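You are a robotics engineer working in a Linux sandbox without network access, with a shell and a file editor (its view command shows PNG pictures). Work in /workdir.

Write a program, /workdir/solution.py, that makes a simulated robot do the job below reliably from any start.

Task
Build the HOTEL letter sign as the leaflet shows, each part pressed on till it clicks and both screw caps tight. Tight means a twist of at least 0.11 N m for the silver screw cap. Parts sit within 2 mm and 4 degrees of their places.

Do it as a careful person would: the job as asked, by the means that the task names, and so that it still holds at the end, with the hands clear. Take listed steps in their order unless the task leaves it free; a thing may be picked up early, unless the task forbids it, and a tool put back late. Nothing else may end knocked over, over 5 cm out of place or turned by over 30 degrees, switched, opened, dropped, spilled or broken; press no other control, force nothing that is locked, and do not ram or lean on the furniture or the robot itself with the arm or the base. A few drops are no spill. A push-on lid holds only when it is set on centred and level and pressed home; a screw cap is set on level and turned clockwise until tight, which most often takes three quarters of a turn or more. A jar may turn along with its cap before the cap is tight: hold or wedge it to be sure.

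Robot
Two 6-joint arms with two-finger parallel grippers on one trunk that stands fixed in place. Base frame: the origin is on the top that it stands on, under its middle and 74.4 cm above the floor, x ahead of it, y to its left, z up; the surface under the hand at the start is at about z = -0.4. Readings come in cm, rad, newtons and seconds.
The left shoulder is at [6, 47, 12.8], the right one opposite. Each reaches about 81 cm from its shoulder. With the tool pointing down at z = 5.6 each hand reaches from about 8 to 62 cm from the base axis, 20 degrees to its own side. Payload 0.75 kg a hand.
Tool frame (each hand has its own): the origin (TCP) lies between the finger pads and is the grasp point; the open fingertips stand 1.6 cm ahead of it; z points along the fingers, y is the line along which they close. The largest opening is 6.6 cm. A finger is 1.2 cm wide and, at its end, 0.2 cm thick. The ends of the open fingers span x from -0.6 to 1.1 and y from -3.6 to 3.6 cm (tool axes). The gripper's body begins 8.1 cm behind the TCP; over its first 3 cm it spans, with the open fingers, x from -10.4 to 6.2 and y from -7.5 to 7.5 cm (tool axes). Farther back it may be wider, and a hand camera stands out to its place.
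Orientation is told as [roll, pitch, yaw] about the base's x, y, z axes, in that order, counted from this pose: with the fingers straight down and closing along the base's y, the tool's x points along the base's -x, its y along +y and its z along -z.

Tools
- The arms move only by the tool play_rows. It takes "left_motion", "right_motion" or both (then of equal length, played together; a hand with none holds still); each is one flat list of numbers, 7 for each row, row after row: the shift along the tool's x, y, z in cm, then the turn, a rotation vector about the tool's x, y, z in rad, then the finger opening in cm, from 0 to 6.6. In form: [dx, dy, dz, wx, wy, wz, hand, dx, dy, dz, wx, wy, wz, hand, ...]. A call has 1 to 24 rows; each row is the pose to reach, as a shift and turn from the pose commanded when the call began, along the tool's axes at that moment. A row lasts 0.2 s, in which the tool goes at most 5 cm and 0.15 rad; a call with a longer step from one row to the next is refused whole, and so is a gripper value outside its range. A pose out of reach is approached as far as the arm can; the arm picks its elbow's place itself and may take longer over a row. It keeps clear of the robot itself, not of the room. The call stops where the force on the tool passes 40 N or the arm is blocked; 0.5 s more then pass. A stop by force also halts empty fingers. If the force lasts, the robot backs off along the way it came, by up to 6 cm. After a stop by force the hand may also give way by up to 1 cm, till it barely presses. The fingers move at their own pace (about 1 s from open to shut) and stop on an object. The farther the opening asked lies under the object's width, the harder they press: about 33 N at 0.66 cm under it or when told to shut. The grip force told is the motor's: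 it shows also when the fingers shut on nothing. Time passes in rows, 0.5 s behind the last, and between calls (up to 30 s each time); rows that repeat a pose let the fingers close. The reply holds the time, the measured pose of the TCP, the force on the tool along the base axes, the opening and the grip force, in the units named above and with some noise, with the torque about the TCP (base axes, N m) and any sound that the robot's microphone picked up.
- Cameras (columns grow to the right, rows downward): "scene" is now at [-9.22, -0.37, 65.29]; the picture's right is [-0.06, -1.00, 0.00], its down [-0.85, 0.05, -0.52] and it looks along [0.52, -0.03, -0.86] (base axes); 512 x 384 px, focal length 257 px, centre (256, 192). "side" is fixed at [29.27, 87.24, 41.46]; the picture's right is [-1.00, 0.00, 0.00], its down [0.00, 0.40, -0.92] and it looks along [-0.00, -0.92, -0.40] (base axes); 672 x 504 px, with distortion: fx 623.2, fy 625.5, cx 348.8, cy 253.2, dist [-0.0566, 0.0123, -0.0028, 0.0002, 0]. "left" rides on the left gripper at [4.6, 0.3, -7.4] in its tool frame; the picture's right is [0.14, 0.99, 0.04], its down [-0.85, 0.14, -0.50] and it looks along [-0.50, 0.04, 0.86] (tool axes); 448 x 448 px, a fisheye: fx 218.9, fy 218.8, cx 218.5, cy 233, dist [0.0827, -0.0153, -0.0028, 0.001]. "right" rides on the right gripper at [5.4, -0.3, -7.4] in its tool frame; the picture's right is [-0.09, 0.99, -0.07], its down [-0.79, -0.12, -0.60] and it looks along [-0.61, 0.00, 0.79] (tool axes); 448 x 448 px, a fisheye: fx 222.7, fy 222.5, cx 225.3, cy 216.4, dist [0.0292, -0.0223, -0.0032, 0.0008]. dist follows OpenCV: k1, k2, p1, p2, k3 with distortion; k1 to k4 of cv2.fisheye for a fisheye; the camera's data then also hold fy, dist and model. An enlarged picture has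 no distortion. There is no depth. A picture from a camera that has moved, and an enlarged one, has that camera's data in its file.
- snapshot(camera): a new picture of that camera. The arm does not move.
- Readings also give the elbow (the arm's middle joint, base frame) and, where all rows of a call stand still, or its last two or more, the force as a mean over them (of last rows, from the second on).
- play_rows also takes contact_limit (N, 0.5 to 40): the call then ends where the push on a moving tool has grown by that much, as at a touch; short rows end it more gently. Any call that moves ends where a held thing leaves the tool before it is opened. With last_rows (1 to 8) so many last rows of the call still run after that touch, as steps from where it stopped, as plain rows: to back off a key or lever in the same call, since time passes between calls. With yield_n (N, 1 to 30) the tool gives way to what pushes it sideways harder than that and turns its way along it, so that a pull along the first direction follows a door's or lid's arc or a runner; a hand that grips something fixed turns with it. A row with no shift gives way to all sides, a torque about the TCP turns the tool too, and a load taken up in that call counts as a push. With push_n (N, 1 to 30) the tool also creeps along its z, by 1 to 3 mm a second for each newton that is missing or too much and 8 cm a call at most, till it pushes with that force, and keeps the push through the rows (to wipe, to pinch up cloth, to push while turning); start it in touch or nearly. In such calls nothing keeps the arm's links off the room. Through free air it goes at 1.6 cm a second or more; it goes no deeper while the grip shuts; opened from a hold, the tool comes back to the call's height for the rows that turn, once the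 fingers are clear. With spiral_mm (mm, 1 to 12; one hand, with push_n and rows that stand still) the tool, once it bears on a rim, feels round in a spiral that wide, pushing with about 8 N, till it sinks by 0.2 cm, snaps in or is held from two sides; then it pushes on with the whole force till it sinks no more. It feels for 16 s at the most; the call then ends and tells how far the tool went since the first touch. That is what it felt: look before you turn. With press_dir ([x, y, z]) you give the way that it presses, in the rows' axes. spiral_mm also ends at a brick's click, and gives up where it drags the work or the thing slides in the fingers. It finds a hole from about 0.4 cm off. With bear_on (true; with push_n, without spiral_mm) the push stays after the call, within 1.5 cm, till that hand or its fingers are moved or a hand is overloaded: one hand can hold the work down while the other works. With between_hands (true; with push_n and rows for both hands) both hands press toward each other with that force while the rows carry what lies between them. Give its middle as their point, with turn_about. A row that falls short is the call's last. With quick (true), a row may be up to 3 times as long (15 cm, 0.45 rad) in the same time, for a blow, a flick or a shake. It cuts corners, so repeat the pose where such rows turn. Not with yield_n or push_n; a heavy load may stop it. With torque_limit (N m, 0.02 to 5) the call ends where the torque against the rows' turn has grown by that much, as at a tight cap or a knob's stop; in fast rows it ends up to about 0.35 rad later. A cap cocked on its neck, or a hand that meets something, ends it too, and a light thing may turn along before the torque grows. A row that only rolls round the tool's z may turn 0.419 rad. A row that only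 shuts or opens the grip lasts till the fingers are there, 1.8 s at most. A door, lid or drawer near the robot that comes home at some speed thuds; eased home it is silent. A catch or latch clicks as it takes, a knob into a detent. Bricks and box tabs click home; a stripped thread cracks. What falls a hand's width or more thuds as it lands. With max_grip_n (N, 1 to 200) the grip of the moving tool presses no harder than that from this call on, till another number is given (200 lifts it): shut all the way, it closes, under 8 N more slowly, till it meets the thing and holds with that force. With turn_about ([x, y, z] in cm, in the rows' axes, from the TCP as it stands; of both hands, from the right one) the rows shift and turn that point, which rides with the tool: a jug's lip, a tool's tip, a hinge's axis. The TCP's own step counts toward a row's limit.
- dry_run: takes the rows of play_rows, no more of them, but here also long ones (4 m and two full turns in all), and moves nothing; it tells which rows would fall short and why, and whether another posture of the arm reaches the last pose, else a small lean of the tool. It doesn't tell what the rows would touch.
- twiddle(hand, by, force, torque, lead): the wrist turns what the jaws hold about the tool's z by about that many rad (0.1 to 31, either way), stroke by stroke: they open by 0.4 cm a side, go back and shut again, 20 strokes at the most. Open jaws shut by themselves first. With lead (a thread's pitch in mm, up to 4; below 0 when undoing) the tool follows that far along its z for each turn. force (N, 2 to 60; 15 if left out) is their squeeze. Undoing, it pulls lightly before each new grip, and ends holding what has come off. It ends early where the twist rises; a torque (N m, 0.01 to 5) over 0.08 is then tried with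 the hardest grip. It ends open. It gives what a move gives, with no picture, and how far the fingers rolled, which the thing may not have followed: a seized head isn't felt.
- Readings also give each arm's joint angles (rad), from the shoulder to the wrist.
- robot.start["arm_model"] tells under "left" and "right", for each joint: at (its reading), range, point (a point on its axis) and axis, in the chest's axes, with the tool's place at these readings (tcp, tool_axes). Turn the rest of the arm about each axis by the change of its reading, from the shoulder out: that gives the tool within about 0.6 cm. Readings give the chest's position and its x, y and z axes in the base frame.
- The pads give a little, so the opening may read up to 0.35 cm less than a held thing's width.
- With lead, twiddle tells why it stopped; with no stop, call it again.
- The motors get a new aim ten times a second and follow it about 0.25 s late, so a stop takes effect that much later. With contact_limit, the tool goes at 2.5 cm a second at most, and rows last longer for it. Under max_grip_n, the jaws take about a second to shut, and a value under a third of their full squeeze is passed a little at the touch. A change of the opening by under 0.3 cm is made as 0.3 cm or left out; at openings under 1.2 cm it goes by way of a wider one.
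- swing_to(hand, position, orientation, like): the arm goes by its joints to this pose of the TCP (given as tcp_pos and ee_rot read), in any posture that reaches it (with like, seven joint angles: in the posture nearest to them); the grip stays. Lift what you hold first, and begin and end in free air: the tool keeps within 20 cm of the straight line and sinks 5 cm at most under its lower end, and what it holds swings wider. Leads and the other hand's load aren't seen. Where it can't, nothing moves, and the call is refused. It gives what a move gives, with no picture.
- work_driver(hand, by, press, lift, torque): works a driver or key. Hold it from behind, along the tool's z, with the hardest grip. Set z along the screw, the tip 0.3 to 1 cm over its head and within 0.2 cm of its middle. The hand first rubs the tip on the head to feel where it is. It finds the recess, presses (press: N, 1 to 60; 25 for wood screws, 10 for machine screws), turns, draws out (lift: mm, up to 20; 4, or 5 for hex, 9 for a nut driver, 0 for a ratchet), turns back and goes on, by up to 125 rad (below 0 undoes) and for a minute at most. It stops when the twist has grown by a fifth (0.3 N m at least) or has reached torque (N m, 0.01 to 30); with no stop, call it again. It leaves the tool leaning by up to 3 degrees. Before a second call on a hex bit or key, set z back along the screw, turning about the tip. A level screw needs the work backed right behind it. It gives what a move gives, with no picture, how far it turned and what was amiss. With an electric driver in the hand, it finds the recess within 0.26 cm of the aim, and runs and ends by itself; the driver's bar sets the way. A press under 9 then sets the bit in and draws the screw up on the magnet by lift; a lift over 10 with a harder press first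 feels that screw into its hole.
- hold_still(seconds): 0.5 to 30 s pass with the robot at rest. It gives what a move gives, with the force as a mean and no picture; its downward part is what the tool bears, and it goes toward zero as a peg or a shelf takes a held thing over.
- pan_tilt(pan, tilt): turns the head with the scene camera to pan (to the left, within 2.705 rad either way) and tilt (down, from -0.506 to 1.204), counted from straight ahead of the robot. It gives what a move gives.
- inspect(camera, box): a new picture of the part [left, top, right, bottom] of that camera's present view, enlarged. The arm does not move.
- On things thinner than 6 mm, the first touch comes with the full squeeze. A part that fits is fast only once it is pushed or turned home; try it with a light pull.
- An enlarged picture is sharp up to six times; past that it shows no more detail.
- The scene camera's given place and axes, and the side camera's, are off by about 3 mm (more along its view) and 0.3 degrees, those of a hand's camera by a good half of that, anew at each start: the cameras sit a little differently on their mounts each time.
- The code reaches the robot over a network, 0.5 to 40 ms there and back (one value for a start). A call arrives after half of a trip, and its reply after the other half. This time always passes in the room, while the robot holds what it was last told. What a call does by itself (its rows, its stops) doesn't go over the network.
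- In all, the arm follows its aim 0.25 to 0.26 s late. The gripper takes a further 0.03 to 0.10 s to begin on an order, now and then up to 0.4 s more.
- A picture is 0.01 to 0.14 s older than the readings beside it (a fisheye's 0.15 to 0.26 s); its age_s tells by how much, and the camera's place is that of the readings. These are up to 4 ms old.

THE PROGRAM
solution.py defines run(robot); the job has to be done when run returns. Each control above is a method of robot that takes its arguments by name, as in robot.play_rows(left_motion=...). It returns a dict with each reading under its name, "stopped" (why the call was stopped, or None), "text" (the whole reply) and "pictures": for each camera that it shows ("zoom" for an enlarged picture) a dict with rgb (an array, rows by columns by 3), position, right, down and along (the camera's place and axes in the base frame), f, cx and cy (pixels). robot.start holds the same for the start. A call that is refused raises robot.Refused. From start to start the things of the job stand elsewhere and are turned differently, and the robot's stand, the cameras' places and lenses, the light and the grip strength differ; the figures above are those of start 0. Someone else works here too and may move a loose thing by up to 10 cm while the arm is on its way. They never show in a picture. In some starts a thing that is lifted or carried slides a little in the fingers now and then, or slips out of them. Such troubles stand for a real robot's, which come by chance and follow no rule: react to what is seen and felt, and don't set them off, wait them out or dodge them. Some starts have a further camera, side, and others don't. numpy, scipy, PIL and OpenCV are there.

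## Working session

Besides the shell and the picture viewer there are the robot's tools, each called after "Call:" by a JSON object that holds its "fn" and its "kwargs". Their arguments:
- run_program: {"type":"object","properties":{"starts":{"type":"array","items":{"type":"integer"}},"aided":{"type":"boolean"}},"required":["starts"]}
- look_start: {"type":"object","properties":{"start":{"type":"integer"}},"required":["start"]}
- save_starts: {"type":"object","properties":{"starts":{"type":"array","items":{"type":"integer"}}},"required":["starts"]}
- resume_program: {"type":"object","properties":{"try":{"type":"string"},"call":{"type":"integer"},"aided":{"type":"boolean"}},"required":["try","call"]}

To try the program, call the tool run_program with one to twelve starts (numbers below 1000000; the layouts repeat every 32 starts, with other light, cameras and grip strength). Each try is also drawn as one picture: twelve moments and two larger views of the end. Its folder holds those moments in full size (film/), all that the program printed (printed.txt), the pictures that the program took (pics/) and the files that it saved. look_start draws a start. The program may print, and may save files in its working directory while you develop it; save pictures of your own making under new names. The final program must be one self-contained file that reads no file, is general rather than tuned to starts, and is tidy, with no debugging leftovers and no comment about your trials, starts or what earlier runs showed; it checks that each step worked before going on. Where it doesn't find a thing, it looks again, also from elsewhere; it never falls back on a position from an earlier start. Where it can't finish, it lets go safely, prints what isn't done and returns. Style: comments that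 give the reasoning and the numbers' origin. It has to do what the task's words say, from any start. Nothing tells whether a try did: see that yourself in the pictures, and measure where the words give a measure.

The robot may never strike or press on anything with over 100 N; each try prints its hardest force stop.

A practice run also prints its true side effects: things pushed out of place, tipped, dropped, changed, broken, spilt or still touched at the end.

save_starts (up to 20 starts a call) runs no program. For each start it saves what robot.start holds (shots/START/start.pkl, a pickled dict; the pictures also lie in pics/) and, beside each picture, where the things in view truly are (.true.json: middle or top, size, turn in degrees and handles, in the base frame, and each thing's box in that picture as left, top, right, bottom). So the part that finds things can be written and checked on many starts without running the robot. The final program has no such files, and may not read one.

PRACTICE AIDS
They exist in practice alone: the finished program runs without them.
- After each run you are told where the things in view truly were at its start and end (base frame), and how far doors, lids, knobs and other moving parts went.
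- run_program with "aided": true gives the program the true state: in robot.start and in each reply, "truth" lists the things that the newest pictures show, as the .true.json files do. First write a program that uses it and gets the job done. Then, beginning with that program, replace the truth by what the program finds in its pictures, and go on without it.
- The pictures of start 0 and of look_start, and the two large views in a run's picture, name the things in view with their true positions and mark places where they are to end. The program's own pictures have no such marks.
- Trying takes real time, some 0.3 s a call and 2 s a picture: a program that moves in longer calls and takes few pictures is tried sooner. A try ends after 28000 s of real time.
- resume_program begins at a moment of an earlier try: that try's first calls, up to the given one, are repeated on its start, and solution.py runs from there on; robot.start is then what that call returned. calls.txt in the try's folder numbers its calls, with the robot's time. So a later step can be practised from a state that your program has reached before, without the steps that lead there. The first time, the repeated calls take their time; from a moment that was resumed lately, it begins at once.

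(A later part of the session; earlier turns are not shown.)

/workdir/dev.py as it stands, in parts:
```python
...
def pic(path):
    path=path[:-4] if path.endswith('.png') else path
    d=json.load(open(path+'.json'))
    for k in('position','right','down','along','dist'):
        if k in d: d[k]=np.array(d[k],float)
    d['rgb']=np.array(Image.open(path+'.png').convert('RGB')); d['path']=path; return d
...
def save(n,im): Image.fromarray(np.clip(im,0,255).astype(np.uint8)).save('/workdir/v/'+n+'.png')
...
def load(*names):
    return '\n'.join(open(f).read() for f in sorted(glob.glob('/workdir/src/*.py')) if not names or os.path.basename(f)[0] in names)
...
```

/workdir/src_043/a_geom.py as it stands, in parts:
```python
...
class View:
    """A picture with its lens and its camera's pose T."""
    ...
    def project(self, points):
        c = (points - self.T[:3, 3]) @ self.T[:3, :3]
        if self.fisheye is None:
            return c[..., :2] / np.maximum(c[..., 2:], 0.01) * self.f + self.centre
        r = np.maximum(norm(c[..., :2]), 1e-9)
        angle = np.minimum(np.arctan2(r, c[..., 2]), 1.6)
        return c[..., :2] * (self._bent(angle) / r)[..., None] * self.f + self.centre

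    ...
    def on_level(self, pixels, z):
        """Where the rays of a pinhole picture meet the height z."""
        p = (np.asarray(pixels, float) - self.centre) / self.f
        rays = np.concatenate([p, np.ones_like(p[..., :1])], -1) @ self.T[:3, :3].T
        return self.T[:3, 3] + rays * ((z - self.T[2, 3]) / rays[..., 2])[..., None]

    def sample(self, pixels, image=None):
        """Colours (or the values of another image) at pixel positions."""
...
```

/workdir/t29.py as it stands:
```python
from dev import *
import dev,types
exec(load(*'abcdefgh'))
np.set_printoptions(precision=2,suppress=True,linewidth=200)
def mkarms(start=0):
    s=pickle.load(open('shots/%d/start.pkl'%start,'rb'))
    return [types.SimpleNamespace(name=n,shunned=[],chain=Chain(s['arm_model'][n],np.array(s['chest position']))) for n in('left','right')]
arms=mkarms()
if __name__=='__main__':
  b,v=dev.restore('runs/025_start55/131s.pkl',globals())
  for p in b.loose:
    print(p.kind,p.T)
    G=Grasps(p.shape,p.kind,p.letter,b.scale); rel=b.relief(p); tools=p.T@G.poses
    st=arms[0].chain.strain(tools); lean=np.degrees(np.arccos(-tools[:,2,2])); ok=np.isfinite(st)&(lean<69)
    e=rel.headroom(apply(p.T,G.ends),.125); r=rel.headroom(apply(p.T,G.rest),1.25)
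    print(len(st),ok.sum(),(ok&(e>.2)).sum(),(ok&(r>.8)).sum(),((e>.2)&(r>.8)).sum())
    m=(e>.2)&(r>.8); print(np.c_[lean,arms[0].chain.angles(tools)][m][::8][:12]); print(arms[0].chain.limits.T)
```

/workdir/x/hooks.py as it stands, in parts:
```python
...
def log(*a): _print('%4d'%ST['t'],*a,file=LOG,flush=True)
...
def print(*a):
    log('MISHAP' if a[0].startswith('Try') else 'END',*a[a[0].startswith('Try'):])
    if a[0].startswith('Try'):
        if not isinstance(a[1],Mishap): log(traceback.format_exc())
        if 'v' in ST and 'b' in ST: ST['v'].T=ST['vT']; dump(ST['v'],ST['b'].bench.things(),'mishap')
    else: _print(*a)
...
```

```bash
cd /workdir && cat src/a_geom.py; sed -n 1,304p src/b_shapes.py
```

```text
"""Builds the HOTEL letter sign, in the order that its leaflet shows.

The plate lies in its stops. Five light modules go into its slots, LEDs up; the
five white letter blocks over the modules; the yellow faces onto the blocks'
pegs; the red bar into the groove; and the two screw caps onto the studs.

- Finding: the scene camera's enlarged pictures are joined to one, in which the
  outlines of the plate and the parts are sought and fitted.
- Reaching: the arms' readings are off by degrees, the seats have 0.3 mm of play.
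  So each picture of a hand camera is also used to calibrate that arm.
- Fitting: a part is lowered onto its seat, stirred until it sinks in, let go,
  and pressed with the fingertips. It counts as done when its click is heard,
  a cap when the twist has risen.
- Mishaps: each step is checked. When a check fails, the robot sets down what it
  holds, looks over the bench anew, and goes on from what it sees there.
"""

import collections
import copy
import functools
import itertools

import cv2
import numpy as np
from scipy.optimize import linear_sum_assignment

UP = np.array([0.0, 0.0, 1.0])


# --------------------------------------------------------------------------
# Poses (4 x 4 matrices; cm and rad throughout)
# --------------------------------------------------------------------------

def norm(v):
    return np.linalg.norm(v, axis=-1)


def unit(v):
    v = np.asarray(v, float)
    return v / np.maximum(norm(v), 1e-9)[..., None]


def ramp(value, zero, one):
    return np.clip((value - zero) / (one - zero), 0, 1)


def pose(shift=(0, 0, 0), turn=(0, 0, 0)):
    """The pose with that origin and that rotation vector (or matrix)."""
    T = np.eye(4)
    turn = np.asarray(turn, float)
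    T[:3, :3] = turn if turn.ndim == 2 else cv2.Rodrigues(turn)[0]
    T[:3, 3] = shift
    return T


def flat(x, y, z, yaw):
    return pose((x, y, z), (0, 0, yaw))


def inv(T):
    return pose(-T[:3, :3].T @ T[:3, 3], T[:3, :3].T)


def apply(T, points):
    if T.ndim == 2:
        return np.asarray(points, float) @ T[:3, :3].T + T[:3, 3]
    return points @ T[:, :3, :3].transpose(0, 2, 1) + T[:, None, :3, 3]


def turn_of(R):
    return cv2.Rodrigues(np.ascontiguousarray(R[:3, :3]))[0].ravel()


def yaw_of(T):
    return np.arctan2(T[1, 0], T[0, 0])


def tilt_of(T):
    return np.arccos(np.clip(T[2, 2], -1, 1))


def gap(A, B):
    """Shift and turn (in the outer frame's axes) that lead from A to B."""
    return np.r_[B[:3, 3] - A[:3, 3], turn_of(B[:3, :3] @ A[:3, :3].T)]


def moved(T, step):
    """The inverse of gap: moved(A, gap(A, B)) is B."""
    return pose(T[:3, 3] + step[:3], pose(turn=step[3:])[:3, :3] @ T[:3, :3])


def raised(T, height):
    return pose((0, 0, height)) @ T


def levelled(T):
    """T turned so that its axis nearest to the vertical is vertical."""
    k = np.argmax(abs(T[2, :3]))
    axis = np.cross(T[:3, k] * np.sign(T[2, k]), UP)
    return moved(T, np.r_[0, 0, 0, unit(axis) * np.arcsin(norm(axis))])


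# --------------------------------------------------------------------------
# Pictures
# --------------------------------------------------------------------------

def edge_field(rgb, blur, least_contrast):
    """Edge directions as doubled-angle vectors, which cancel out in clutter."""
    smooth = cv2.GaussianBlur(rgb, (0, 0), 0.8)
    gx, gy = (cv2.Sobel(smooth, cv2.CV_32F, k, 1 - k, scale=0.125) for k in (1, 0))
    xx, yy, xy = (gx * gx).sum(2), (gy * gy).sum(2), (gx * gy).sum(2)
    floor = (least_contrast * (smooth.mean(2) + 30)) ** 2
    field = np.dstack([yy - xx, -2 * xy]) / (xx + yy + floor)[..., None]
    return cv2.GaussianBlur(field, (0, 0), blur)


class View:
    """A picture with its lens and its camera's pose T."""

    def __init__(self, picture):
        self.rgb = np.asarray(picture["rgb"], np.float32)
        axes = np.array([picture[k] for k in ("right", "down", "along")], float).T
        self.T = pose(picture["position"], turn_of(axes))
        self.f = np.array([picture["f"], picture.get("fy", picture["f"])])
        # The cameras count from a pixel's corner, OpenCV from its middle.
        self.centre = np.array([picture["cx"], picture["cy"]]) - 0.5
        self.fisheye = picture["dist"] if picture.get("model") == "fisheye" else None
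        self.usable = np.ones(self.rgb.shape[:2], np.uint8)

    def _bent(self, angle):
        k, a = self.fisheye, angle * angle
        return angle * (1 + a * (k[0] + a * (k[1] + a * (k[2] + a * k[3]))))

    def project(self, points):
        c = (points - self.T[:3, 3]) @ self.T[:3, :3]
        if self.fisheye is None:
            return c[..., :2] / np.maximum(c[..., 2:], 0.01) * self.f + self.centre
        r = np.maximum(norm(c[..., :2]), 1e-9)
        angle = np.minimum(np.arctan2(r, c[..., 2]), 1.6)
        return c[..., :2] * (self._bent(angle) / r)[..., None] * self.f + self.centre

    def rising(self, T):
        """The step along the line of sight that lifts a pose by 1 cm."""
        return (T - self.T)[:3, 3] / (T - self.T)[2, 3]

    def on_level(self, pixels, z):
        """Where the rays of a pinhole picture meet the height z."""
        p = (np.asarray(pixels, float) - self.centre) / self.f
        rays = np.concatenate([p, np.ones_like(p[..., :1])], -1) @ self.T[:3, :3].T
        return self.T[:3, 3] + rays * ((z - self.T[2, 3]) / rays[..., 2])[..., None]

    def sample(self, pixels, image=None):
        """Colours (or the values of another image) at pixel positions."""
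        image = self.rgb if image is None else image
        spots = np.asarray(pixels, np.float32).reshape(-1, 2)
        # cv2.remap takes no side longer than 32767.
        grid = np.resize(spots, (len(spots) // 512 + 1, 512, 2))
        values = cv2.remap(image, grid, None, cv2.INTER_LINEAR)
        values = values.reshape((-1,) + image.shape[2:])[:len(spots)]
        return values.reshape(np.shape(pixels)[:-1] + image.shape[2:])

    def shows(self, pixels):
        return self.sample(pixels, self.usable) > 0

    def field(self):
        return edge_field(self.rgb, 1.5, 0.05) * self.usable[..., None]


# --------------------------------------------------------------------------
# Shapes. The sizes are those of a kit of medium size, measured by fitting
# these outlines to close-up pictures. A kit is larger or smaller as a whole,
# by a factor that the program finds for itself.
# --------------------------------------------------------------------------

SIZE = dict(
    plate_x=23.5, plate_y=6.5, plate_z=1.1,        # half length, half width, thickness
    pitch=7.8, row_y=1.4, groove_y=-4.8,           # letter spacing; letter and bar lines
    play=0.03, slot_z=0.46, groove_z=0.46,         # the recesses' clearance and depths
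    stud_x=21.75, stud_y=-4.6, stud_r=0.27, stud_z=0.86,
    letter_x=2.8, letter_y=4.0,                    # half width, half height
    stem=1.9, beam=1.7, e_beam=2.2,                # stroke widths; end of the E's middle beam
    o_outer=1.6, o_inner=0.35,                     # the O's corner radii
    block_z=2.2, face_z=1.0,
    peg_y=3.05, peg_r=0.3, peg_z=0.5,
    module_x=0.6, module_y=2.0, module_z=1.35,
    led_y=1.15, led_r=0.33, led_z=0.09, chip=0.23,
    bar_x=0.6, bar_y=9.0, bar_z=1.7, module_bevel=0.1, bar_bevel=0.18,
    cap_r=1.065, cap_z=1.5,                        # of its flat top, which is what shows
    mat_x=38.89, mat_front=-8.83, mat_back=27.02, mat_z=0.85,
    leaflet_x=21.6, leaflet_y=27.4, leaflet_lean=0.52,
)
LETTERS = "HOTEL"
OUTER, INNER, SMOOTH, PRINTED = range(4)           # kinds of edges


def hull(bottom, top):
    """The six planes of the solid between two rectangles (x0, x1, y0, y1, z)."""
    a, b = np.array(bottom, float), np.array(top, float)
    lean = (b[:4] - a[:4]) / (b[4] - a[4])
    normals = unit([(-1, 0, lean[0]), (1, 0, -lean[1]), (0, -1, lean[2]), (0, 1, -lean[3]),
                    (0, 0, -1), (0, 0, 1)])
    through = [a[[0, 2, 4]], a[[1, 3, 4]]] * 2 + [a[[0, 2, 4]], b[[0, 2, 4]]]
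    return np.c_[normals, -(normals * through).sum(1)]


def rectangle(x, y, hx, hy):
    return [(x - hx, y - hy), (x + hx, y - hy), (x + hx, y + hy), (x - hx, y + hy)]


def circle(x, y, r, n=16):
    return [(x + r * np.cos(a), y + r * np.sin(a)) for a in np.arange(n) * 2 * np.pi / n]


def rounded(hx, hy, r, n):
    return [(x + r * np.cos(a), y + r * np.sin(a))
            for k, (x, y) in enumerate(rectangle(0, 0, hx - r, hy - r))
            for a in (k + 2 + np.linspace(0, 1, n)) * np.pi / 2]


class Shape:
    """Points along a thing's edges (for pictures) and the solids that fill it."""

    def __init__(self, step, bevel=0.0):
        self.step, self.bevel = step, bevel
        self.rows, self.hulls, self.corners = [], [], []

    def edge(self, a, b, normals, spans, kind):
        """An edge between two faces, given by their normals and their extent from it."""
        a, b = np.array(a, float), np.array(b, float)
        n = max(1, round(norm(b - a) / self.step))
        for u in (np.arange(n) + 0.5) / n:
            self.rows.append(np.r_[a + u * (b - a), (b - a) / n, np.ravel(normals),
                                   np.ravel(spans), kind])

    def wall(self, outline, z0, z1, foot=OUTER):
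        """An upright wall; the material lies to the left of the outline."""
        p = np.c_[outline, np.zeros(len(outline))]
        along = np.roll(p, -1, 0) - p
        out = unit(np.cross(along, UP))
        height = UP * (z1 - z0)
        for i, a in enumerate(p + UP * z0):
            b = a + along[i]
            self.edge(a + height, b + height, (UP, out[i]), (-out[i], -height), OUTER)
            if foot == OUTER:
                self.edge(a, b, (-UP, out[i]), (-out[i], height), OUTER)
            elif foot == INNER:
                self.edge(a, b, (UP, out[i]), (out[i], height), INNER)
            normals = (out[i - 1], out[i])
            if np.cross(*normals)[2] > 0:
                if np.dot(*normals) > 0.5:
                    self.edge(a, a + height, normals, unit((-along[i - 1], along[i])), SMOOTH)
                else:
                    self.edge(a, a + height, normals, (-along[i - 1], along[i]), OUTER)

    def mark(self, outline, z):
        p = np.c_[outline, np.full(len(outline), z)]
        for a, b in zip(p, np.roll(p, -1, 0)):
            out = unit(np.cross(b - a, UP))
            self.edge(a, b, (UP, UP), (-out, out), PRINTED)

    def box(self, x0, x1, y0, y1, z0, z1):
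        self.hulls.append(hull((x0, x1, y0, y1, z0), (x0, x1, y0, y1, z1)))
        self.corners += itertools.product((x0, x1), (y0, y1), (z0, z1))
        return self

    def done(self, scale=1.0):
        rows = np.reshape(self.rows, (-1, 19))
        self.points, self.tangents = rows[:, :3] * scale, rows[:, 3:6] * scale
        self.normals = rows[:, 6:12].reshape(-1, 2, 3)
        self.spans = rows[:, 12:18].reshape(-1, 2, 3) * scale
        self.kinds = rows[:, 18]
        self.hulls = np.reshape(self.hulls, (-1, 6, 4)) * [1, 1, 1, scale]
        self.corners = np.array(self.corners) * scale
        self.radius = norm(self.corners).max()
        self.half = abs(self.points).max(0, initial=0)
        # Points well inside: from any side, a picture shows the thing's colour there.
        tries = np.random.default_rng(0).uniform(-1, 1, (600, 3)) * self.half
        self.core = tries[self.distance(tries) < -0.3][:30]
        return self

    def distance(self, points):
        """A lower bound of the points' distance from the solid, negative inside."""
        return (self._along_normals(points) + self.hulls[..., 3]).max(-1).min(-1)

    def _along_normals(self, vectors):
        return np.tensordot(vectors, self.hulls[..., :3], (-1, -1))

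    def entry(self, starts, rays):
        """After which share of its length each ray enters the solid; 1 if it doesn't."""
        rate = self._along_normals(rays) + 1e-12
        crossing = -(self._along_normals(starts) + self.hulls[..., 3]) / rate
        enter = np.where(rate < 0, crossing, 0).max(-1)
        leave = np.where(rate > 0, crossing, 1).min(-1)
        return np.where(enter < leave, enter, 1).min(-1)


def letter_strokes(letter):
    """A letter's outlines, the rectangles that cover it, and its pegs' places."""
    x, y, stem, beam = (SIZE[k] for k in ("letter_x", "letter_y", "stem", "beam"))
    a, b, c, t, e = x - stem, y - beam, beam / 2, stem / 2, SIZE["e_beam"]
    px, py = x - t, SIZE["peg_y"]
    left, right, top, bottom = (-x, -a, -y, y), (a, x, -y, y), (-x, x, b, y), (-x, x, -y, -b)
    if letter == "H":
        return ([[(-x, -y), (-a, -y), (-a, -c), (a, -c), (a, -y), (x, -y), (x, y), (a, y),
                  (a, c), (-a, c), (-a, y), (-x, y)]],
                [left, right, (-x, x, -c, c)], [(-px, py), (px, -py)])
    if letter == "O":
        cut = SIZE["o_outer"] / 2
        return ([rounded(x, y, SIZE["o_outer"], 7), rounded(a, b, SIZE["o_inner"], 3)[::-1]],
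                [(-x, -a, cut - y, y - cut), (a, x, cut - y, y - cut),
                 (cut - x, x - cut, b, y), (cut - x, x - cut, -y, -b)], [(0, y - c), (0, c - y)])
    if letter == "T":
        return ([[(-t, -y), (t, -y), (t, b), (x, b), (x, y), (-x, y), (-x, b), (-t, b)]],
                [(-t, t, -y, y), top], [(0, py), (0, -py)])
    if letter == "E":
        return ([[(-x, -y), (x, -y), (x, -b), (-a, -b), (-a, -c), (e, -c), (e, c), (-a, c),
                  (-a, b), (x, b), (x, y), (-x, y)]],
                [left, top, bottom, (-x, e, -c, c)], [(-px, py), (-px, -py)])
    return ([[(-x, -y), (x, -y), (x, -b), (-a, -b), (-a, y), (-x, y)]],
            [left, bottom], [(-px, py), (px, c - y)])


def letter_shape(letter, kind):
    shape, z = Shape(0.2), SIZE[kind + "_z"] / 2
    outlines, strokes, pegs = letter_strokes(letter)
    for outline in outlines:
        shape.wall(outline, -z, z)
    for stroke in strokes:
        shape.box(*stroke, -z, z)
    r = SIZE["peg_r"]
    for x, y in pegs if kind == "block" else ():
        shape.box(x - r, x + r, y - r, y + r, z, z + SIZE["peg_z"])
    return shape


def brick_shape(kind):
    x, y, z = SIZE[kind + "_x"], SIZE[kind + "_y"], SIZE[kind + "_z"] / 2
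    shape = Shape(0.12 if kind == "module" else 0.2, SIZE[kind + "_bevel"])
    shape.wall(rectangle(0, 0, x, y), -z, z)
    shape.box(-x, x, -y, y, -z, z)
    if kind == "module":
        shape.mark(rectangle(0, 0, SIZE["chip"], SIZE["chip"]), z)
        for side in (-1, 1):
            shape.mark(circle(0, side * SIZE["led_y"], SIZE["led_r"]), z + SIZE["led_z"] / 2)
    return shape


def cap_shape():
    shape, r, z = Shape(0.12), SIZE["cap_r"], SIZE["cap_z"] / 2
    shape.wall(circle(0, 0, r, 48), -z, z)
    for a in np.radians((15, 35, 55, 75)):
        shape.box(-r * np.cos(a), r * np.cos(a), -r * np.sin(a), r * np.sin(a), -z, z)
    return shape


def slot_x(i):
    """A module sits under its letter's left stem, or under the T's only one."""
    stem = 0 if LETTERS[i] == "T" else SIZE["stem"] / 2 - SIZE["letter_x"]
    return (i - 2) * SIZE["pitch"] + stem


def plate_shape():
    """The plate: origin in the middle of its top, x as one reads, y up the letters."""
    s, shape = SIZE, Shape(0.2)
    x, y, z = s["plate_x"], s["plate_y"], s["plate_z"]
    shape.wall(rectangle(0, 0, x, y), -z, 0)
    slots = [rectangle(slot_x(i), s["row_y"], s["module_x"] + s["play"], s["module_y"] + s["play"])
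             for i in range(5)]
    groove = [rectangle(0, s["groove_y"], s["bar_y"] + s["play"], s["bar_x"] + s["play"])]
    y0 = -y
    for recesses, depth in ((groove, s["groove_z"]), (slots, s["slot_z"])):
        x0, low, high = -x, recesses[0][0][1], recesses[0][2][1]
        shape.box(-x, x, y0, low, -z, 0)
        for recess in recesses:
            shape.wall(recess[::-1], -depth, 0, foot=INNER)
            shape.box(x0, recess[0][0], low, high, -z, 0)
            x0 = recess[1][0]
        shape.box(x0, x, low, high, -z, 0).box(-x, x, low, high, -z, -depth)
        y0 = high
    shape.box(-x, x, y0, y, -z, 0)
    for side in (-1, 1):
        x, y, r = side * s["stud_x"], s["stud_y"], s["stud_r"]
        shape.wall(circle(x, y, r, 12), 0, s["stud_z"])
        shape.box(x - r * 0.7, x + r * 0.7, y - r * 0.7, y + r * 0.7, 0, s["stud_z"])
    return shape


def mat_shape():
    """The wooden mat with the plate's four corner stops, in the plate's frame."""
    s, shape = SIZE, Shape(0.3)
    x, front, back, top = s["mat_x"], s["mat_front"], s["mat_back"], -s["plate_z"]
    shape.wall([(-x, front), (x, front), (x, back), (-x, back)], top - s["mat_z"], top)
    shape.box(-x, x, front, back, top - s["mat_z"], top)
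    for x, y in rectangle(0, 0, s["plate_x"] - 0.6, s["plate_y"] - 0.6):
        shape.box(x - 1.7, x + 1.7, y - 1.7, y + 1.7, top, -0.3)
    return shape


def kit_shapes(scale):
    shapes = {("plate", ""): plate_shape(), ("mat", ""): mat_shape(), ("cap", ""): cap_shape(),
              ("module", ""): brick_shape("module"), ("bar", ""): brick_shape("bar")}
    for kind, letter in itertools.product(("block", "face"), LETTERS):
        shapes[kind, letter] = letter_shape(letter, kind)
    return {key: shape.done(scale) for key, shape in shapes.items()}


class Body:
    """A shape at a pose."""

    def __init__(self, shape, T, kind="", letter=""):
        self.shape, self.T, self.kind, self.letter = shape, T, kind, letter
        # For the four long faces of a module or bar, from its z on: known
        # to be the top (1), known not to be (-1), or not known (0).
        self.tops = np.zeros(4)
        self.seat = None                           # the number of the seat that it was put into
        self.fast, self.doubts = False, 0          # clicked or tight there; vain attempts at that
        self.bottomed = False                      # the last press found it all the way down
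        self.twists = []                           # the torques read while a cap was turned
        self.was_fast = False                      # until something nearby was heard to come loose

    def at(self, T):
        twin = copy.copy(self)
        twin.T = T
        return twin

    def points(self):
        return apply(self.T, self.shape.points)

    def distance(self, points):
        return self.shape.distance(apply(inv(self.T), points))

    def entry(self, starts, rays):
        return self.shape.entry(apply(inv(self.T), starts), rays @ self.T[:3, :3])


class Relief:
    """The height of the bench and of what stands on it, on a grid."""

    CELL, CORNER, CELLS = 0.125, np.array([-10, -70]), np.array([680, 1120])

    def __init__(self, heights, bodies):
        self.heights = np.array(np.broadcast_to(heights, self.CELLS), np.float32)
        self.widened = {0: self.heights}
        for body in bodies:
            xs, ys = self._cells(apply(body.T, body.shape.corners))
            for x in range(xs.min(), xs.max() + 1, 20):
                patch = np.s_[x:min(x + 20, xs.max() + 1), ys.min():ys.max() + 1]
                tops = 40 - 50 * body.entry(self.points(40, patch), -50 * UP)
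                self.heights[patch] = np.maximum(self.heights[patch], tops)

    @classmethod
    def points(cls, z, patch=np.s_[:680, :1120]):
        x, y = np.mgrid[patch] * cls.CELL + cls.CORNER[:, None, None]
        return np.dstack([x, y, np.full_like(x, z)])

    def _cells(self, points):
        return tuple(np.clip(((points[..., k] - self.CORNER[k]) / self.CELL + 0.5).astype(int),
                             0, self.CELLS[k] - 1) for k in (0, 1))

    def under(self, points, margin=0):
        """The greatest height within the margin of each point."""
        if margin not in self.widened:
            n = round(margin / self.CELL)
            disc = np.uint8(np.hypot(*np.mgrid[-n:n + 1, -n:n + 1]) < n + 0.3)
            self.widened[margin] = cv2.dilate(self.heights, disc)
        return self.widened[margin][self._cells(points)]

    def headroom(self, points, margin=0):
        """How far a set of points (or each of many sets) stays above it all."""
        return (points[..., 2] - self.under(points, margin)).min(-1)
```

```bash
cd /workdir && cat x/hooks.py; ls runs/045_start176/119* runs/045_start176/126*; cat t59.py | head -30
```

```text
import time, pickle, traceback
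np.set_printoptions(precision=2,suppress=True,linewidth=200)
LOG=open('log.txt','w'); ST=dict(t=0,n=0,w=time.time(),fits=[],tw=[])
def log(*a): _print('%4d'%ST['t'],*a,file=LOG,flush=True)
_print=print
def print(*a):
    log('MISHAP' if a[0].startswith('Try') else 'END',*a[a[0].startswith('Try'):])
    if a[0].startswith('Try'):
        if not isinstance(a[1],Mishap): log(traceback.format_exc())
        if 'v' in ST and 'b' in ST: ST['v'].T=ST['vT']; dump(ST['v'],ST['b'].bench.things(),'mishap')
    else: _print(*a)
def dump(view,bodies,name):
    k=2 if view.rgb.shape[0]<500 else 1
    im=cv2.resize(view.rgb*(.7+.3*view.usable[...,None]),None,fx=k,fy=k,interpolation=cv2.INTER_CUBIC).clip(0,255).astype('u1')
    for u in (view.project(visible_edges(view,bodies,spacing=5)[0])+.5)*k-.5:
        if 0<=u[0]<im.shape[1]-1 and 0<=u[1]<im.shape[0]-1: im[int(u[1]):int(u[1])+2,int(u[0]):int(u[0])+2]=(255,0,0)
    cv2.imwrite('%03d%s.jpg'%(ST['n'],name),im[...,::-1],[1,85])
def keep(s,view,name):
    v=dict(vars(view)); v['rgb']=np.uint8(v['rgb']); [v.pop(k,0) for k in('field','fit')]
    pickle.dump((v,s.plate.T,s.scale,s.grey,np.packbits(np.uint8(s.cluttered)),[[(p.kind,p.letter,p.T) for p in L] for L in(s.loose,s.seated)]),open(name+'.pkl','wb'))
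def hook(cls,name,before=None,after=None):
    f=getattr(cls,name)
    def g(self,*a,**k):
        c=before(self,*a,**k) if before else None
        try: r=f(self,*a,**k)
        except Mishap:
            if name in('stands_out','check_hold','take','hand_over'): after(self,None,c,*a,**k)
            raise
        if after: after(self,r,c,*a,**k)
        return r
    setattr(cls,name,g)
_fb=fit_body
def fit_body(*a):
    f=_fb(*a); ST['fits'].append(f); return f
_rf=refine
def refine(*a):
    ST['last']=_rf(*a); return ST['last']
hook(Calibration,'expect',after=lambda s,r,c,q:ST.update(exp=r[0]))
FIT=lambda:'/'.join('%.2f'%f.score for f in ST['fits'][-2:])
def _note(s,r,c,reply):
    ST['t']=reply['t']
    if reply.get('heard') or reply['stopped']: log('   HEARD' ,reply.get('heard'),reply['stopped'],s.force)
    ST['tw'].append(s.torque[2])
hook(Arm,'note',after=_note)
hook(Fitter,'__init__',lambda s,*a:ST.update(b=s))
def _look(s,v,c,*a): ST['n']+=1; ST['v']=v; ST['vT']=v.T; ST['fits']=[]; ST['l']='#%d look %.2f/%d %s'%(ST['n'],ST['last'].score,ST['last'].count,gap(ST['exp'],v.T)[:3])
hook(Arm,'look',after=_look)
def _again(s,r,c,view,part):
    if view.fisheye is not None:
        log('  ',ST['l'],'part %.2f'%r[1],gap(part.T,r[0].T),r[0].tops if part.kind=='module' else ''); dump(view,s.things(part)+[r[0],s.mat],'sight')
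        keep(s,view,'%03d'%ST['n'])
hook(Bench,'find_again',after=_again)
def _hold(s,r,c):
    log('  ',ST['l'],'hold',FIT(),gap(c,s.arm.hold),'w %.2f'%s.arm.width); v=ST['v']; v.T=s.arm.calibration.poses(s.arm.q)[1]; dump(v,s.bench.things(),'hold')
hook(Fitter,'check_hold',lambda s:s.arm.hold,_hold)
LEAN=lambda T:int(round(180-np.degrees(tilt_of(T))))
hook(Fitter,'take',lambda s,m:log('MOVE',m.part.kind,m.part.letter,m.arm.name,m.part.T[:3,3],'->',m.target[:3,3],'seat' if m.last else 'stage','lean',LEAN(m.part.T@m.grasp),LEAN(m.target@m.grasp),'w %.2f cost %.1f wall %d'%(m.width,m.cost,time.time()-ST['w'])),
     lambda s,r,c,m:log('  ',ST['l'],'took',r,FIT(),'w %.2f'%m.arm.width,'miss',gap(m.part.T@m.grasp,m.arm.T)[:3]))
hook(Fitter,'insert',lambda s,seat:ST.update(seat=seat))
def OFF():
    b=ST.get('b'); return gap(np.eye(4),inv(ST['seat'])@b.arm.T@b.arm.hold) if 'seat' in ST and b.arm and b.arm.held and norm((b.arm.held.T-ST['seat'])[:3,3])<4 else ''
hook(Arm,'lower',lambda s,d,f:OFF(),lambda s,r,c,d,f:log('   lower',c,OFF(),s.force))
hook(Arm,'push',None,lambda s,r,c,f,a:log('   push %d'%norm(np.array(f))[-1],OFF(),apply(s.T,TIP),s.force))
hook(Arm,'release',lambda s,r=0:r==1.5 and log('   TWIST',np.array(ST['tw'][-12:]),'w %.2f'%s.width))
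hook(Fitter,'seen_in_seat',None,lambda s,r,c,p:(log('  ',ST['l'],'STANDS',FIT(),gap(np.eye(4),inv(p.T)@ST['fits'][-1].T)),dump(ST['v'],s.bench.things(),'seated')))
hook(Fitter,'calibrate',None,lambda s,r,c,a:log('calibrated',s.arm.name,ST['l']))
def _search(s,r,c,view,keys=KINDS):
    if keys==KINDS: ST['n']+=1; log('#%d SURVEY missing'%ST['n'],s.missing(),'scale %.3f'%s.scale,s.plate.T[:3,3]); dump(view,s.things(),'survey'); keep(s,view,'%03ds'%ST['n'])
hook(Bench,'search',None,_search)
hook(Fitter,'hand_over',None,lambda s,r,c,p,m:(log('  ',ST['l'],'HANDED',FIT(),'w %.2f'%m.arm.width,m.arm.held and gap(inv(m.grasp),m.arm.hold)),dump(ST['v'],s.bench.things(),'hand')))
def peek(b,point,half=12,cam='scene'):
    v=View(b.robot.start['pictures'][cam]); v.T=b.camera if cam=='scene' else v.T
    u=v.project(np.array(point)); r=half*v.f[0]/norm(point-v.T[:3,3])
    im=b.robot.inspect(camera=cam,box=[float(x) for x in (u[0]-r,u[1]-.75*r,u[0]+r,u[1]+.75*r)])['pictures']['zoom']['rgb']
    ST['n']+=1; cv2.imwrite('%03dpeek.jpg'%ST['n'],np.uint8(im)[...,::-1]); log('   #%d peek'%ST['n'])
SET=open('settle.txt','w')
hook(Arm,'settle',lambda s,T,*a,**k:ST.update(goal=s.calibration.angles(T),att=0,desc=int('give_up' in k)),lambda s,r,c,*a,**k:(ST.pop('goal'),r>.35 and log('   settle off %.2f'%r)))
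def _play(s,r,c,*a,**k):
    if 'goal' in ST: _print(ST['t'],int(s.name=='left'),ST['desc'],ST['att'],*ST['goal'],*(s.aim-s.aim_for(ST['goal'])),*(s.q-ST['goal']),file=SET,flush=True); ST['att']+=1
hook(Arm,'play',None,_play)
_run=run
def run(robot):
    try: _run(robot)
    except Exception: log(traceback.format_exc()); _print('CRASH')
runs/045_start176/119.pkl
runs/045_start176/119mishap.jpg
runs/045_start176/119sight.jpg
runs/045_start176/126.pkl
runs/045_start176/126sight.jpg
from t29 import *
import t29,sys,time
for f,kind in [('150/039s','module'),('150/052s','module'),('151/123s','bar'),('151/142s','bar')]:
    b,v=dev.restore('runs/043_start%s.pkl'%f,vars(t29)); b.loose=[p for p in b.loose if p.kind!=kind]; t=time.time()
    b.search(v); print(f,'%.0fs'%(time.time()-t),[(p.T[:3,3],np.degrees(tilt_of(p.T)).round(),p.tops) for p in b.loose if p.kind==kind])
    for p in b.loose:
        if p.kind==kind and b.plate.distance(p.T[:3,3])<2:
            globals()[kind]=p
            i=[i for i in range(5) if i not in [s.seat for s in b.seated if s.kind==kind]][-1*(kind=='module')]
            print([(m.arm.name,m.width,m.last,m.target[:3,3],m.cost) for m in next_moves(b,arms,p,seats_of(b,kind,i))])
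for f,p in [('150/050',module),('151/141',bar)]+[('151/'+os.path.basename(x)[:-4],bar) for x in sorted(glob.glob('runs/043_start151/[123]??.pkl')) if int(x[-7:-4])>141][:14]:
    b,v=dev.restore('runs/043_start%s.pkl'%f,vars(t29)); b.loose=[q for q in b.loose if q.kind!=p.kind]
    g,s=b.find_again(v,p); print(f,'%.2f'%s,gap(np.eye(4),inv(p.T)@g.T))
```

Call:
{"fn": "save_starts", "kwargs": {"starts": [169,2000,2001,2002,2003,2004,2005,2006,2007,2008,2009,2010,2011,2012,2013,2014,2015,2016,2017,2018]}}

```text
shots/169: start.pkl, pics/000_scene.true.json, pics/000_right.true.json, pics/000_left.true.json, pics/000_side.true.json
shots/2000: start.pkl, pics/000_scene.true.json, pics/000_right.true.json, pics/000_left.true.json, pics/000_side.true.json
shots/2001: start.pkl, pics/000_scene.true.json, pics/000_right.true.json, pics/000_left.true.json, pics/000_side.true.json
shots/2002: start.pkl, pics/000_scene.true.json, pics/000_right.true.json, pics/000_left.true.json, pics/000_side.true.json
shots/2003: start.pkl, pics/000_scene.true.json, pics/000_right.true.json, pics/000_left.true.json, pics/000_side.true.json
shots/2004: start.pkl, pics/000_scene.true.json, pics/000_right.true.json, pics/000_left.true.json, pics/000_side.true.json
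shots/2005: start.pkl, pics/000_scene.true.json, pics/000_right.true.json, pics/000_left.true.json, pics/000_side.true.json
shots/2006: start.pkl, pics/000_scene.true.json, pics/000_right.true.json, pics/000_left.true.json, pics/000_side.true.json
shots/2007: start.pkl, pics/000_scene.true.json, pics/000_right.true.json, pics/000_left.true.json, pics/000_side.true.json
shots/2008: start.pkl, pics/000_scene.true.json, pics/000_right.true.json, pics/000_left.true.json, pics/000_side.true.json
shots/2009: start.pkl, pics/000_scene.true.json, pics/000_right.true.json, pics/000_left.true.json, pics/000_side.true.json
shots/2010: start.pkl, pics/000_scene.true.json, pics/000_right.true.json, pics/000_left.true.json, pics/000_side.true.json
shots/2011: start.pkl, pics/000_scene.true.json, pics/000_right.true.json, pics/000_left.true.json, pics/000_side.true.json
shots/2012: start.pkl, pics/000_scene.true.json, pics/000_right.true.json, pics/000_left.true.json, pics/000_side.true.json
shots/2013: start.pkl, pics/000_scene.true.json, pics/000_right.true.json, pics/000_left.true.json, pics/000_side.true.json
shots/2014: start.pkl, pics/000_scene.true.json, pics/000_right.true.json, pics/000_left.true.json, pics/000_side.true.json
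shots/2015: start.pkl, pics/000_scene.true.json, pics/000_right.true.json, pics/000_left.true.json, pics/000_side.true.json
shots/2016: start.pkl, pics/000_scene.true.json, pics/000_right.true.json, pics/000_left.true.json, pics/000_side.true.json
shots/2017: start.pkl, pics/000_scene.true.json, pics/000_right.true.json, pics/000_left.true.json, pics/000_side.true.json
shots/2018: start.pkl, pics/000_scene.true.json, pics/000_right.true.json, pics/000_left.true.json, pics/000_side.true.json
```

Call:
{"fn": "save_starts", "kwargs": {"starts": [2019,2020,2021,2022,2023,2024,2025,2026,2027,2028,2029,2030,2031,2032,2033,2034,2035,2036,2037,2038]}}

```text
shots/2019: start.pkl, pics/000_scene.true.json, pics/000_right.true.json, pics/000_left.true.json, pics/000_side.true.json
shots/2020: start.pkl, pics/000_scene.true.json, pics/000_right.true.json, pics/000_left.true.json, pics/000_side.true.json
shots/2021: start.pkl, pics/000_scene.true.json, pics/000_right.true.json, pics/000_left.true.json, pics/000_side.true.json
shots/2022: start.pkl, pics/000_scene.true.json, pics/000_right.true.json, pics/000_left.true.json, pics/000_side.true.json
shots/2023: start.pkl, pics/000_scene.true.json, pics/000_right.true.json, pics/000_left.true.json, pics/000_side.true.json
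shots/2024: start.pkl, pics/000_scene.true.json, pics/000_right.true.json, pics/000_left.true.json, pics/000_side.true.json
shots/2025: start.pkl, pics/000_scene.true.json, pics/000_right.true.json, pics/000_left.true.json, pics/000_side.true.json
shots/2026: start.pkl, pics/000_scene.true.json, pics/000_right.true.json, pics/000_left.true.json, pics/000_side.true.json
shots/2027: start.pkl, pics/000_scene.true.json, pics/000_right.true.json, pics/000_left.true.json, pics/000_side.true.json
shots/2028: start.pkl, pics/000_scene.true.json, pics/000_right.true.json, pics/000_left.true.json, pics/000_side.true.json
shots/2029: start.pkl, pics/000_scene.true.json, pics/000_right.true.json, pics/000_left.true.json, pics/000_side.true.json
shots/2030: start.pkl, pics/000_scene.true.json, pics/000_right.true.json, pics/000_left.true.json, pics/000_side.true.json
shots/2031: start.pkl, pics/000_scene.true.json, pics/000_right.true.json, pics/000_left.true.json, pics/000_side.true.json
shots/2032: start.pkl, pics/000_scene.true.json, pics/000_right.true.json, pics/000_left.true.json, pics/000_side.true.json
shots/2033: start.pkl, pics/000_scene.true.json, pics/000_right.true.json, pics/000_left.true.json, pics/000_side.true.json
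shots/2034: start.pkl, pics/000_scene.true.json, pics/000_right.true.json, pics/000_left.true.json, pics/000_side.true.json
shots/2035: start.pkl, pics/000_scene.true.json, pics/000_right.true.json, pics/000_left.true.json, pics/000_side.true.json
shots/2036: start.pkl, pics/000_scene.true.json, pics/000_right.true.json, pics/000_left.true.json, pics/000_side.true.json
shots/2037: start.pkl, pics/000_scene.true.json, pics/000_right.true.json, pics/000_left.true.json, pics/000_side.true.json
shots/2038: start.pkl, pics/000_scene.true.json, pics/000_right.true.json, pics/000_left.true.json, pics/000_side.true.json
```

Call:
{"fn": "save_starts", "kwargs": {"starts": [2039,2040,2041,2042,2043,2044,2045,2046,2047,2048,2049,2050,2051,2052,2053,2054,2055,2056,2057,2058]}}

```text
shots/2039: start.pkl, pics/000_scene.true.json, pics/000_right.true.json, pics/000_left.true.json, pics/000_side.true.json
shots/2040: start.pkl, pics/000_scene.true.json, pics/000_right.true.json, pics/000_left.true.json, pics/000_side.true.json
shots/2041: start.pkl, pics/000_scene.true.json, pics/000_right.true.json, pics/000_left.true.json, pics/000_side.true.json
shots/2042: start.pkl, pics/000_scene.true.json, pics/000_right.true.json, pics/000_left.true.json, pics/000_side.true.json
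shots/2043: start.pkl, pics/000_scene.true.json, pics/000_right.true.json, pics/000_left.true.json, pics/000_side.true.json
shots/2044: start.pkl, pics/000_scene.true.json, pics/000_right.true.json, pics/000_left.true.json, pics/000_side.true.json
shots/2045: start.pkl, pics/000_scene.true.json, pics/000_right.true.json, pics/000_left.true.json, pics/000_side.true.json
shots/2046: start.pkl, pics/000_scene.true.json, pics/000_right.true.json, pics/000_left.true.json, pics/000_side.true.json
shots/2047: start.pkl, pics/000_scene.true.json, pics/000_right.true.json, pics/000_left.true.json, pics/000_side.true.json
shots/2048: start.pkl, pics/000_scene.true.json, pics/000_right.true.json, pics/000_left.true.json, pics/000_side.true.json
shots/2049: start.pkl, pics/000_scene.true.json, pics/000_right.true.json, pics/000_left.true.json, pics/000_side.true.json
shots/2050: start.pkl, pics/000_scene.true.json, pics/000_right.true.json, pics/000_left.true.json, pics/000_side.true.json
shots/2051: start.pkl, pics/000_scene.true.json, pics/000_right.true.json, pics/000_left.true.json, pics/000_side.true.json
shots/2052: start.pkl, pics/000_scene.true.json, pics/000_right.true.json, pics/000_left.true.json, pics/000_side.true.json
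shots/2053: start.pkl, pics/000_scene.true.json, pics/000_right.true.json, pics/000_left.true.json, pics/000_side.true.json
shots/2054: start.pkl, pics/000_scene.true.json, pics/000_right.true.json, pics/000_left.true.json, pics/000_side.true.json
shots/2055: start.pkl, pics/000_scene.true.json, pics/000_right.true.json, pics/000_left.true.json, pics/000_side.true.json
shots/2056: start.pkl, pics/000_scene.true.json, pics/000_right.true.json, pics/000_left.true.json, pics/000_side.true.json
shots/2057: start.pkl, pics/000_scene.true.json, pics/000_right.true.json, pics/000_left.true.json, pics/000_side.true.json
shots/2058: start.pkl, pics/000_scene.true.json, pics/000_right.true.json, pics/000_left.true.json, pics/000_side.true.json
```

Call:
{"fn": "save_starts", "kwargs": {"starts": [2059,2060,2061,2062,2063,2064,2065,2066,2067,2068,2069,2070,2071,2072,2073,2074,2075,2076,2077,2078]}}

```text
shots/2059: start.pkl, pics/000_scene.true.json, pics/000_right.true.json, pics/000_left.true.json, pics/000_side.true.json
shots/2060: start.pkl, pics/000_scene.true.json, pics/000_right.true.json, pics/000_left.true.json, pics/000_side.true.json
shots/2061: start.pkl, pics/000_scene.true.json, pics/000_right.true.json, pics/000_left.true.json, pics/000_side.true.json
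shots/2062: start.pkl, pics/000_scene.true.json, pics/000_right.true.json, pics/000_left.true.json, pics/000_side.true.json
shots/2063: start.pkl, pics/000_scene.true.json, pics/000_right.true.json, pics/000_left.true.json, pics/000_side.true.json
shots/2064: start.pkl, pics/000_scene.true.json, pics/000_right.true.json, pics/000_left.true.json, pics/000_side.true.json
shots/2065: start.pkl, pics/000_scene.true.json, pics/000_right.true.json, pics/000_left.true.json, pics/000_side.true.json
shots/2066: start.pkl, pics/000_scene.true.json, pics/000_right.true.json, pics/000_left.true.json, pics/000_side.true.json
shots/2067: start.pkl, pics/000_scene.true.json, pics/000_right.true.json, pics/000_left.true.json, pics/000_side.true.json
shots/2068: start.pkl, pics/000_scene.true.json, pics/000_right.true.json, pics/000_left.true.json, pics/000_side.true.json
shots/2069: start.pkl, pics/000_scene.true.json, pics/000_right.true.json, pics/000_left.true.json, pics/000_side.true.json
shots/2070: start.pkl, pics/000_scene.true.json, pics/000_right.true.json, pics/000_left.true.json, pics/000_side.true.json
shots/2071: start.pkl, pics/000_scene.true.json, pics/000_right.true.json, pics/000_left.true.json, pics/000_side.true.json
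shots/2072: start.pkl, pics/000_scene.true.json, pics/000_right.true.json, pics/000_left.true.json, pics/000_side.true.json
shots/2073: start.pkl, pics/000_scene.true.json, pics/000_right.true.json, pics/000_left.true.json, pics/000_side.true.json
shots/2074: start.pkl, pics/000_scene.true.json, pics/000_right.true.json, pics/000_left.true.json, pics/000_side.true.json
shots/2075: start.pkl, pics/000_scene.true.json, pics/000_right.true.json, pics/000_left.true.json, pics/000_side.true.json
shots/2076: start.pkl, pics/000_scene.true.json, pics/000_right.true.json, pics/000_left.true.json, pics/000_side.true.json
shots/2077: start.pkl, pics/000_scene.true.json, pics/000_right.true.json, pics/000_left.true.json, pics/000_side.true.json
shots/2078: start.pkl, pics/000_scene.true.json, pics/000_right.true.json, pics/000_left.true.json, pics/000_side.true.json
```

```bash
cd /workdir && python3 -c "
import json
d=json.load(open('shots/169/pics/000_scene.true.json'))
for t in d['things']: print(t['name'],t['centre'],t.get('size'),t.get('box'))
" | cut -c1-150
```

```text
grey light module [50.8, 19.1, 1.1] [1.1, 3.8, 1.4] [184, 153, 195, 157]
grey light module [44.9, 19.5, 1.1] [1.1, 3.8, 1.4] [184, 163, 190, 173]
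grey light module [52.1, 12.6, 1.1] [1.1, 3.8, 1.4] [206, 147, 210, 156]
grey light module [50.4, 4.5, 1.1] [1.1, 3.8, 1.4] [226, 150, 236, 159]
grey light module [53.3, -3.9, 1.1] [1.1, 3.8, 1.4] None
white letter h block [42.9, 6.2, 1.8] [5.3, 7.6, 2.6] [214, 161, 238, 179]
white letter o block [42.4, -1.9, 1.8] [5.3, 7.6, 2.6] [241, 159, 259, 181]
white letter t block [47.4, 36.1, 1.7] [5.3, 7.6, 2.6] [125, 154, 147, 172]
white letter e block [56.5, 32.7, 1.8] [5.3, 7.6, 2.6] [144, 139, 162, 155]
white letter l block [44.5, 15.5, 1.8] [5.3, 7.6, 2.6] [191, 157, 209, 179]
yellow letter h face [39.8, -25.8, 1.0] [5.3, 7.6, 0.9] [312, 164, 333, 184]
yellow letter o face [43.3, -10.2, 1.0] [5.3, 7.6, 0.9] [262, 159, 286, 177]
yellow letter t face [23.2, -33.3, 1.0] [5.3, 7.6, 0.9] [348, 203, 374, 226]
yellow letter e face [41.9, -18.6, 1.0] [5.3, 7.6, 0.9] [290, 160, 309, 180]
yellow letter l face [32.6, -36.1, 1.0] [5.3, 7.6, 0.9] [346, 181, 371, 196]
red light bar [50.4, -18.5, 1.3] [17.1, 1.1, 1.6] [272, 142, 320, 159]
```

```bash
cd /workdir && cat > t64.py <<'E'
from t29 import *
import sys
files={int(f.split('/')[1]):f for f in glob.glob('shots/*/pics/000_scene.png')}
for f in glob.glob('runs/*/pics/000_scene.png'):
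    try: n=int(f.split('/')[1].split('start')[1])
    except: continue
    if n not in files and open(f.rsplit('/',2)[0]+'/calls.txt').readline().startswith('1 '): files[n]=f
rows=[]
for n,f in sorted(files.items()):
    v=View(pic(f)); grey=np.median(v.sample(v.project(np.linspace((9,-30,0),(9,30,0),60))),0)
    r,g,b=cv2.split(cv2.GaussianBlur(v.rgb,(0,0),1)/grey)
    m=np.uint8((b>1.25*r)&(b>1.12*g)); k,lab,st,_=cv2.connectedComponentsWithStats(m)
    c=v.on_level(_[1:],1.5); ok=np.flatnonzero((abs(c[:,0]-27)<12)&(abs(c[:,1])<15))+1
    big=st[1:,4].argmax()+1
    i=ok[st[ok,4].argmax()]; mask=cv2.erode(np.uint8(lab==i),np.ones((3,3)))>0
    p=np.median(v.rgb[mask],0); x,y,_z=c[i-1]
    mat=np.median(v.sample(v.project(np.r_[np.linspace((x-3,y+30,0),(x+10,y+30,0),30),np.linspace((x-3,y-30,0),(x+10,y-30,0),30)])),0)
    L=lambda c,o=10:np.log((c+o)/(grey+o)); d=lambda l:(l[0]-l[1],l[1]-l[2])
    rows.append([n,*grey,np.log(grey[0]/grey[2]),*d(L(p,0)),*d(L(mat)),st[i,4],big==i,p[2]/p[0],p[2]/p[1],(v.rgb.max(2)>250).mean()])
R=np.array(rows); np.save('cols.npy',R); print(len(R))
for k,name in enumerate('n r g b warm p_rg p_gb m_rg m_gb area biggest b/r b/g sat'.split()):
    if k: o=np.argsort(R[:,k]); print('%8s'%name,np.percentile(R[:,k],[0,2,50,98,100]),np.int32(R[o[:4],0]),np.int32(R[o[-4:],0]))
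print(np.int32(R[R[:,10]==0,0]))
E
python3 t64.py
```

```text
Traceback (most recent call last):
  File "/workdir/t64.py", line 15, in <module>
    i=ok[st[ok,4].argmax()]; mask=cv2.erode(np.uint8(lab==i),np.ones((3,3)))>0
         ~~~~~~~~~~~~~~~^^
ValueError: attempt to get argmax of an empty sequence
```

```bash
cd /workdir && sed -i 's/^    big=st/    if not len(ok): print("none",n,f,grey); continue\n    big=st/' t64.py && python3 t64.py
```

```text
none 8 shots/8/pics/000_scene.png [173.32 175.29 162.62]
none 40 runs/021_start40/pics/000_scene.png [177.32 175.78 167.77]
none 72 shots/72/pics/000_scene.png [191.27 190.37 190.  ]
none 104 shots/104/pics/000_scene.png [177.91 198.42 173.5 ]
none 136 runs/041_start136/pics/000_scene.png [147.91 165.72 173.49]
none 168 runs/045_start168/pics/000_scene.png [174.47 163.67 155.88]
none 2024 shots/2024/pics/000_scene.png [180.79 195.06 200.42]
none 2056 shots/2056/pics/000_scene.png [180.   175.77 162.12]
249
       r [127.99 133.95 176.19 227.88 254.76] [2030 2005 2047 2051] [122 115  64  56]
       g [125.07 132.58 177.6  223.75 254.85] [2047   80 2052 2030] [ 115 2032 2059   56]
       b [104.91 121.33 164.12 217.14 254.57] [2047   80  169 2026] [  64 2022 2032   56]
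    warm [-0.15 -0.08  0.06  0.25  0.38] [2027  130   15  125] [121 171  80 169]
    p_rg [-0.23 -0.22 -0.14 -0.08 -0.08] [ 151   41 2021 2078] [2033   57 2035   53]
    p_gb [-0.55 -0.52 -0.43 -0.37 -0.35] [2051 2012  116  124] [ 115  110   79 2014]
    m_rg [0.13 0.16 0.21 0.26 0.28] [ 35 158 109  56] [ 74 163   9 112]
    m_gb [0.19 0.22 0.3  0.43 0.51] [2062  115  122  134] [ 127  107 2019 2012]
    area [2524.   2695.08 3982.   6054.   6209.  ] [2020   22    2   66] [  23 2071   20 2055]
 biggest [1. 1. 1. 1. 1.] [0 1 2 3] [2075 2076 2077 2078]
     b/r [1.14 1.38 1.66 2.   2.2 ] [169 171  80 121] [ 130 2027   15 2021]
     b/g [1.14 1.29 1.44 1.66 1.85] [169   3  38 158] [2021   67 2012   15]
     sat [0.   0.   0.01 0.08 0.36] [ 1  7 10  9] [2033 2062   28   56]
[]
```

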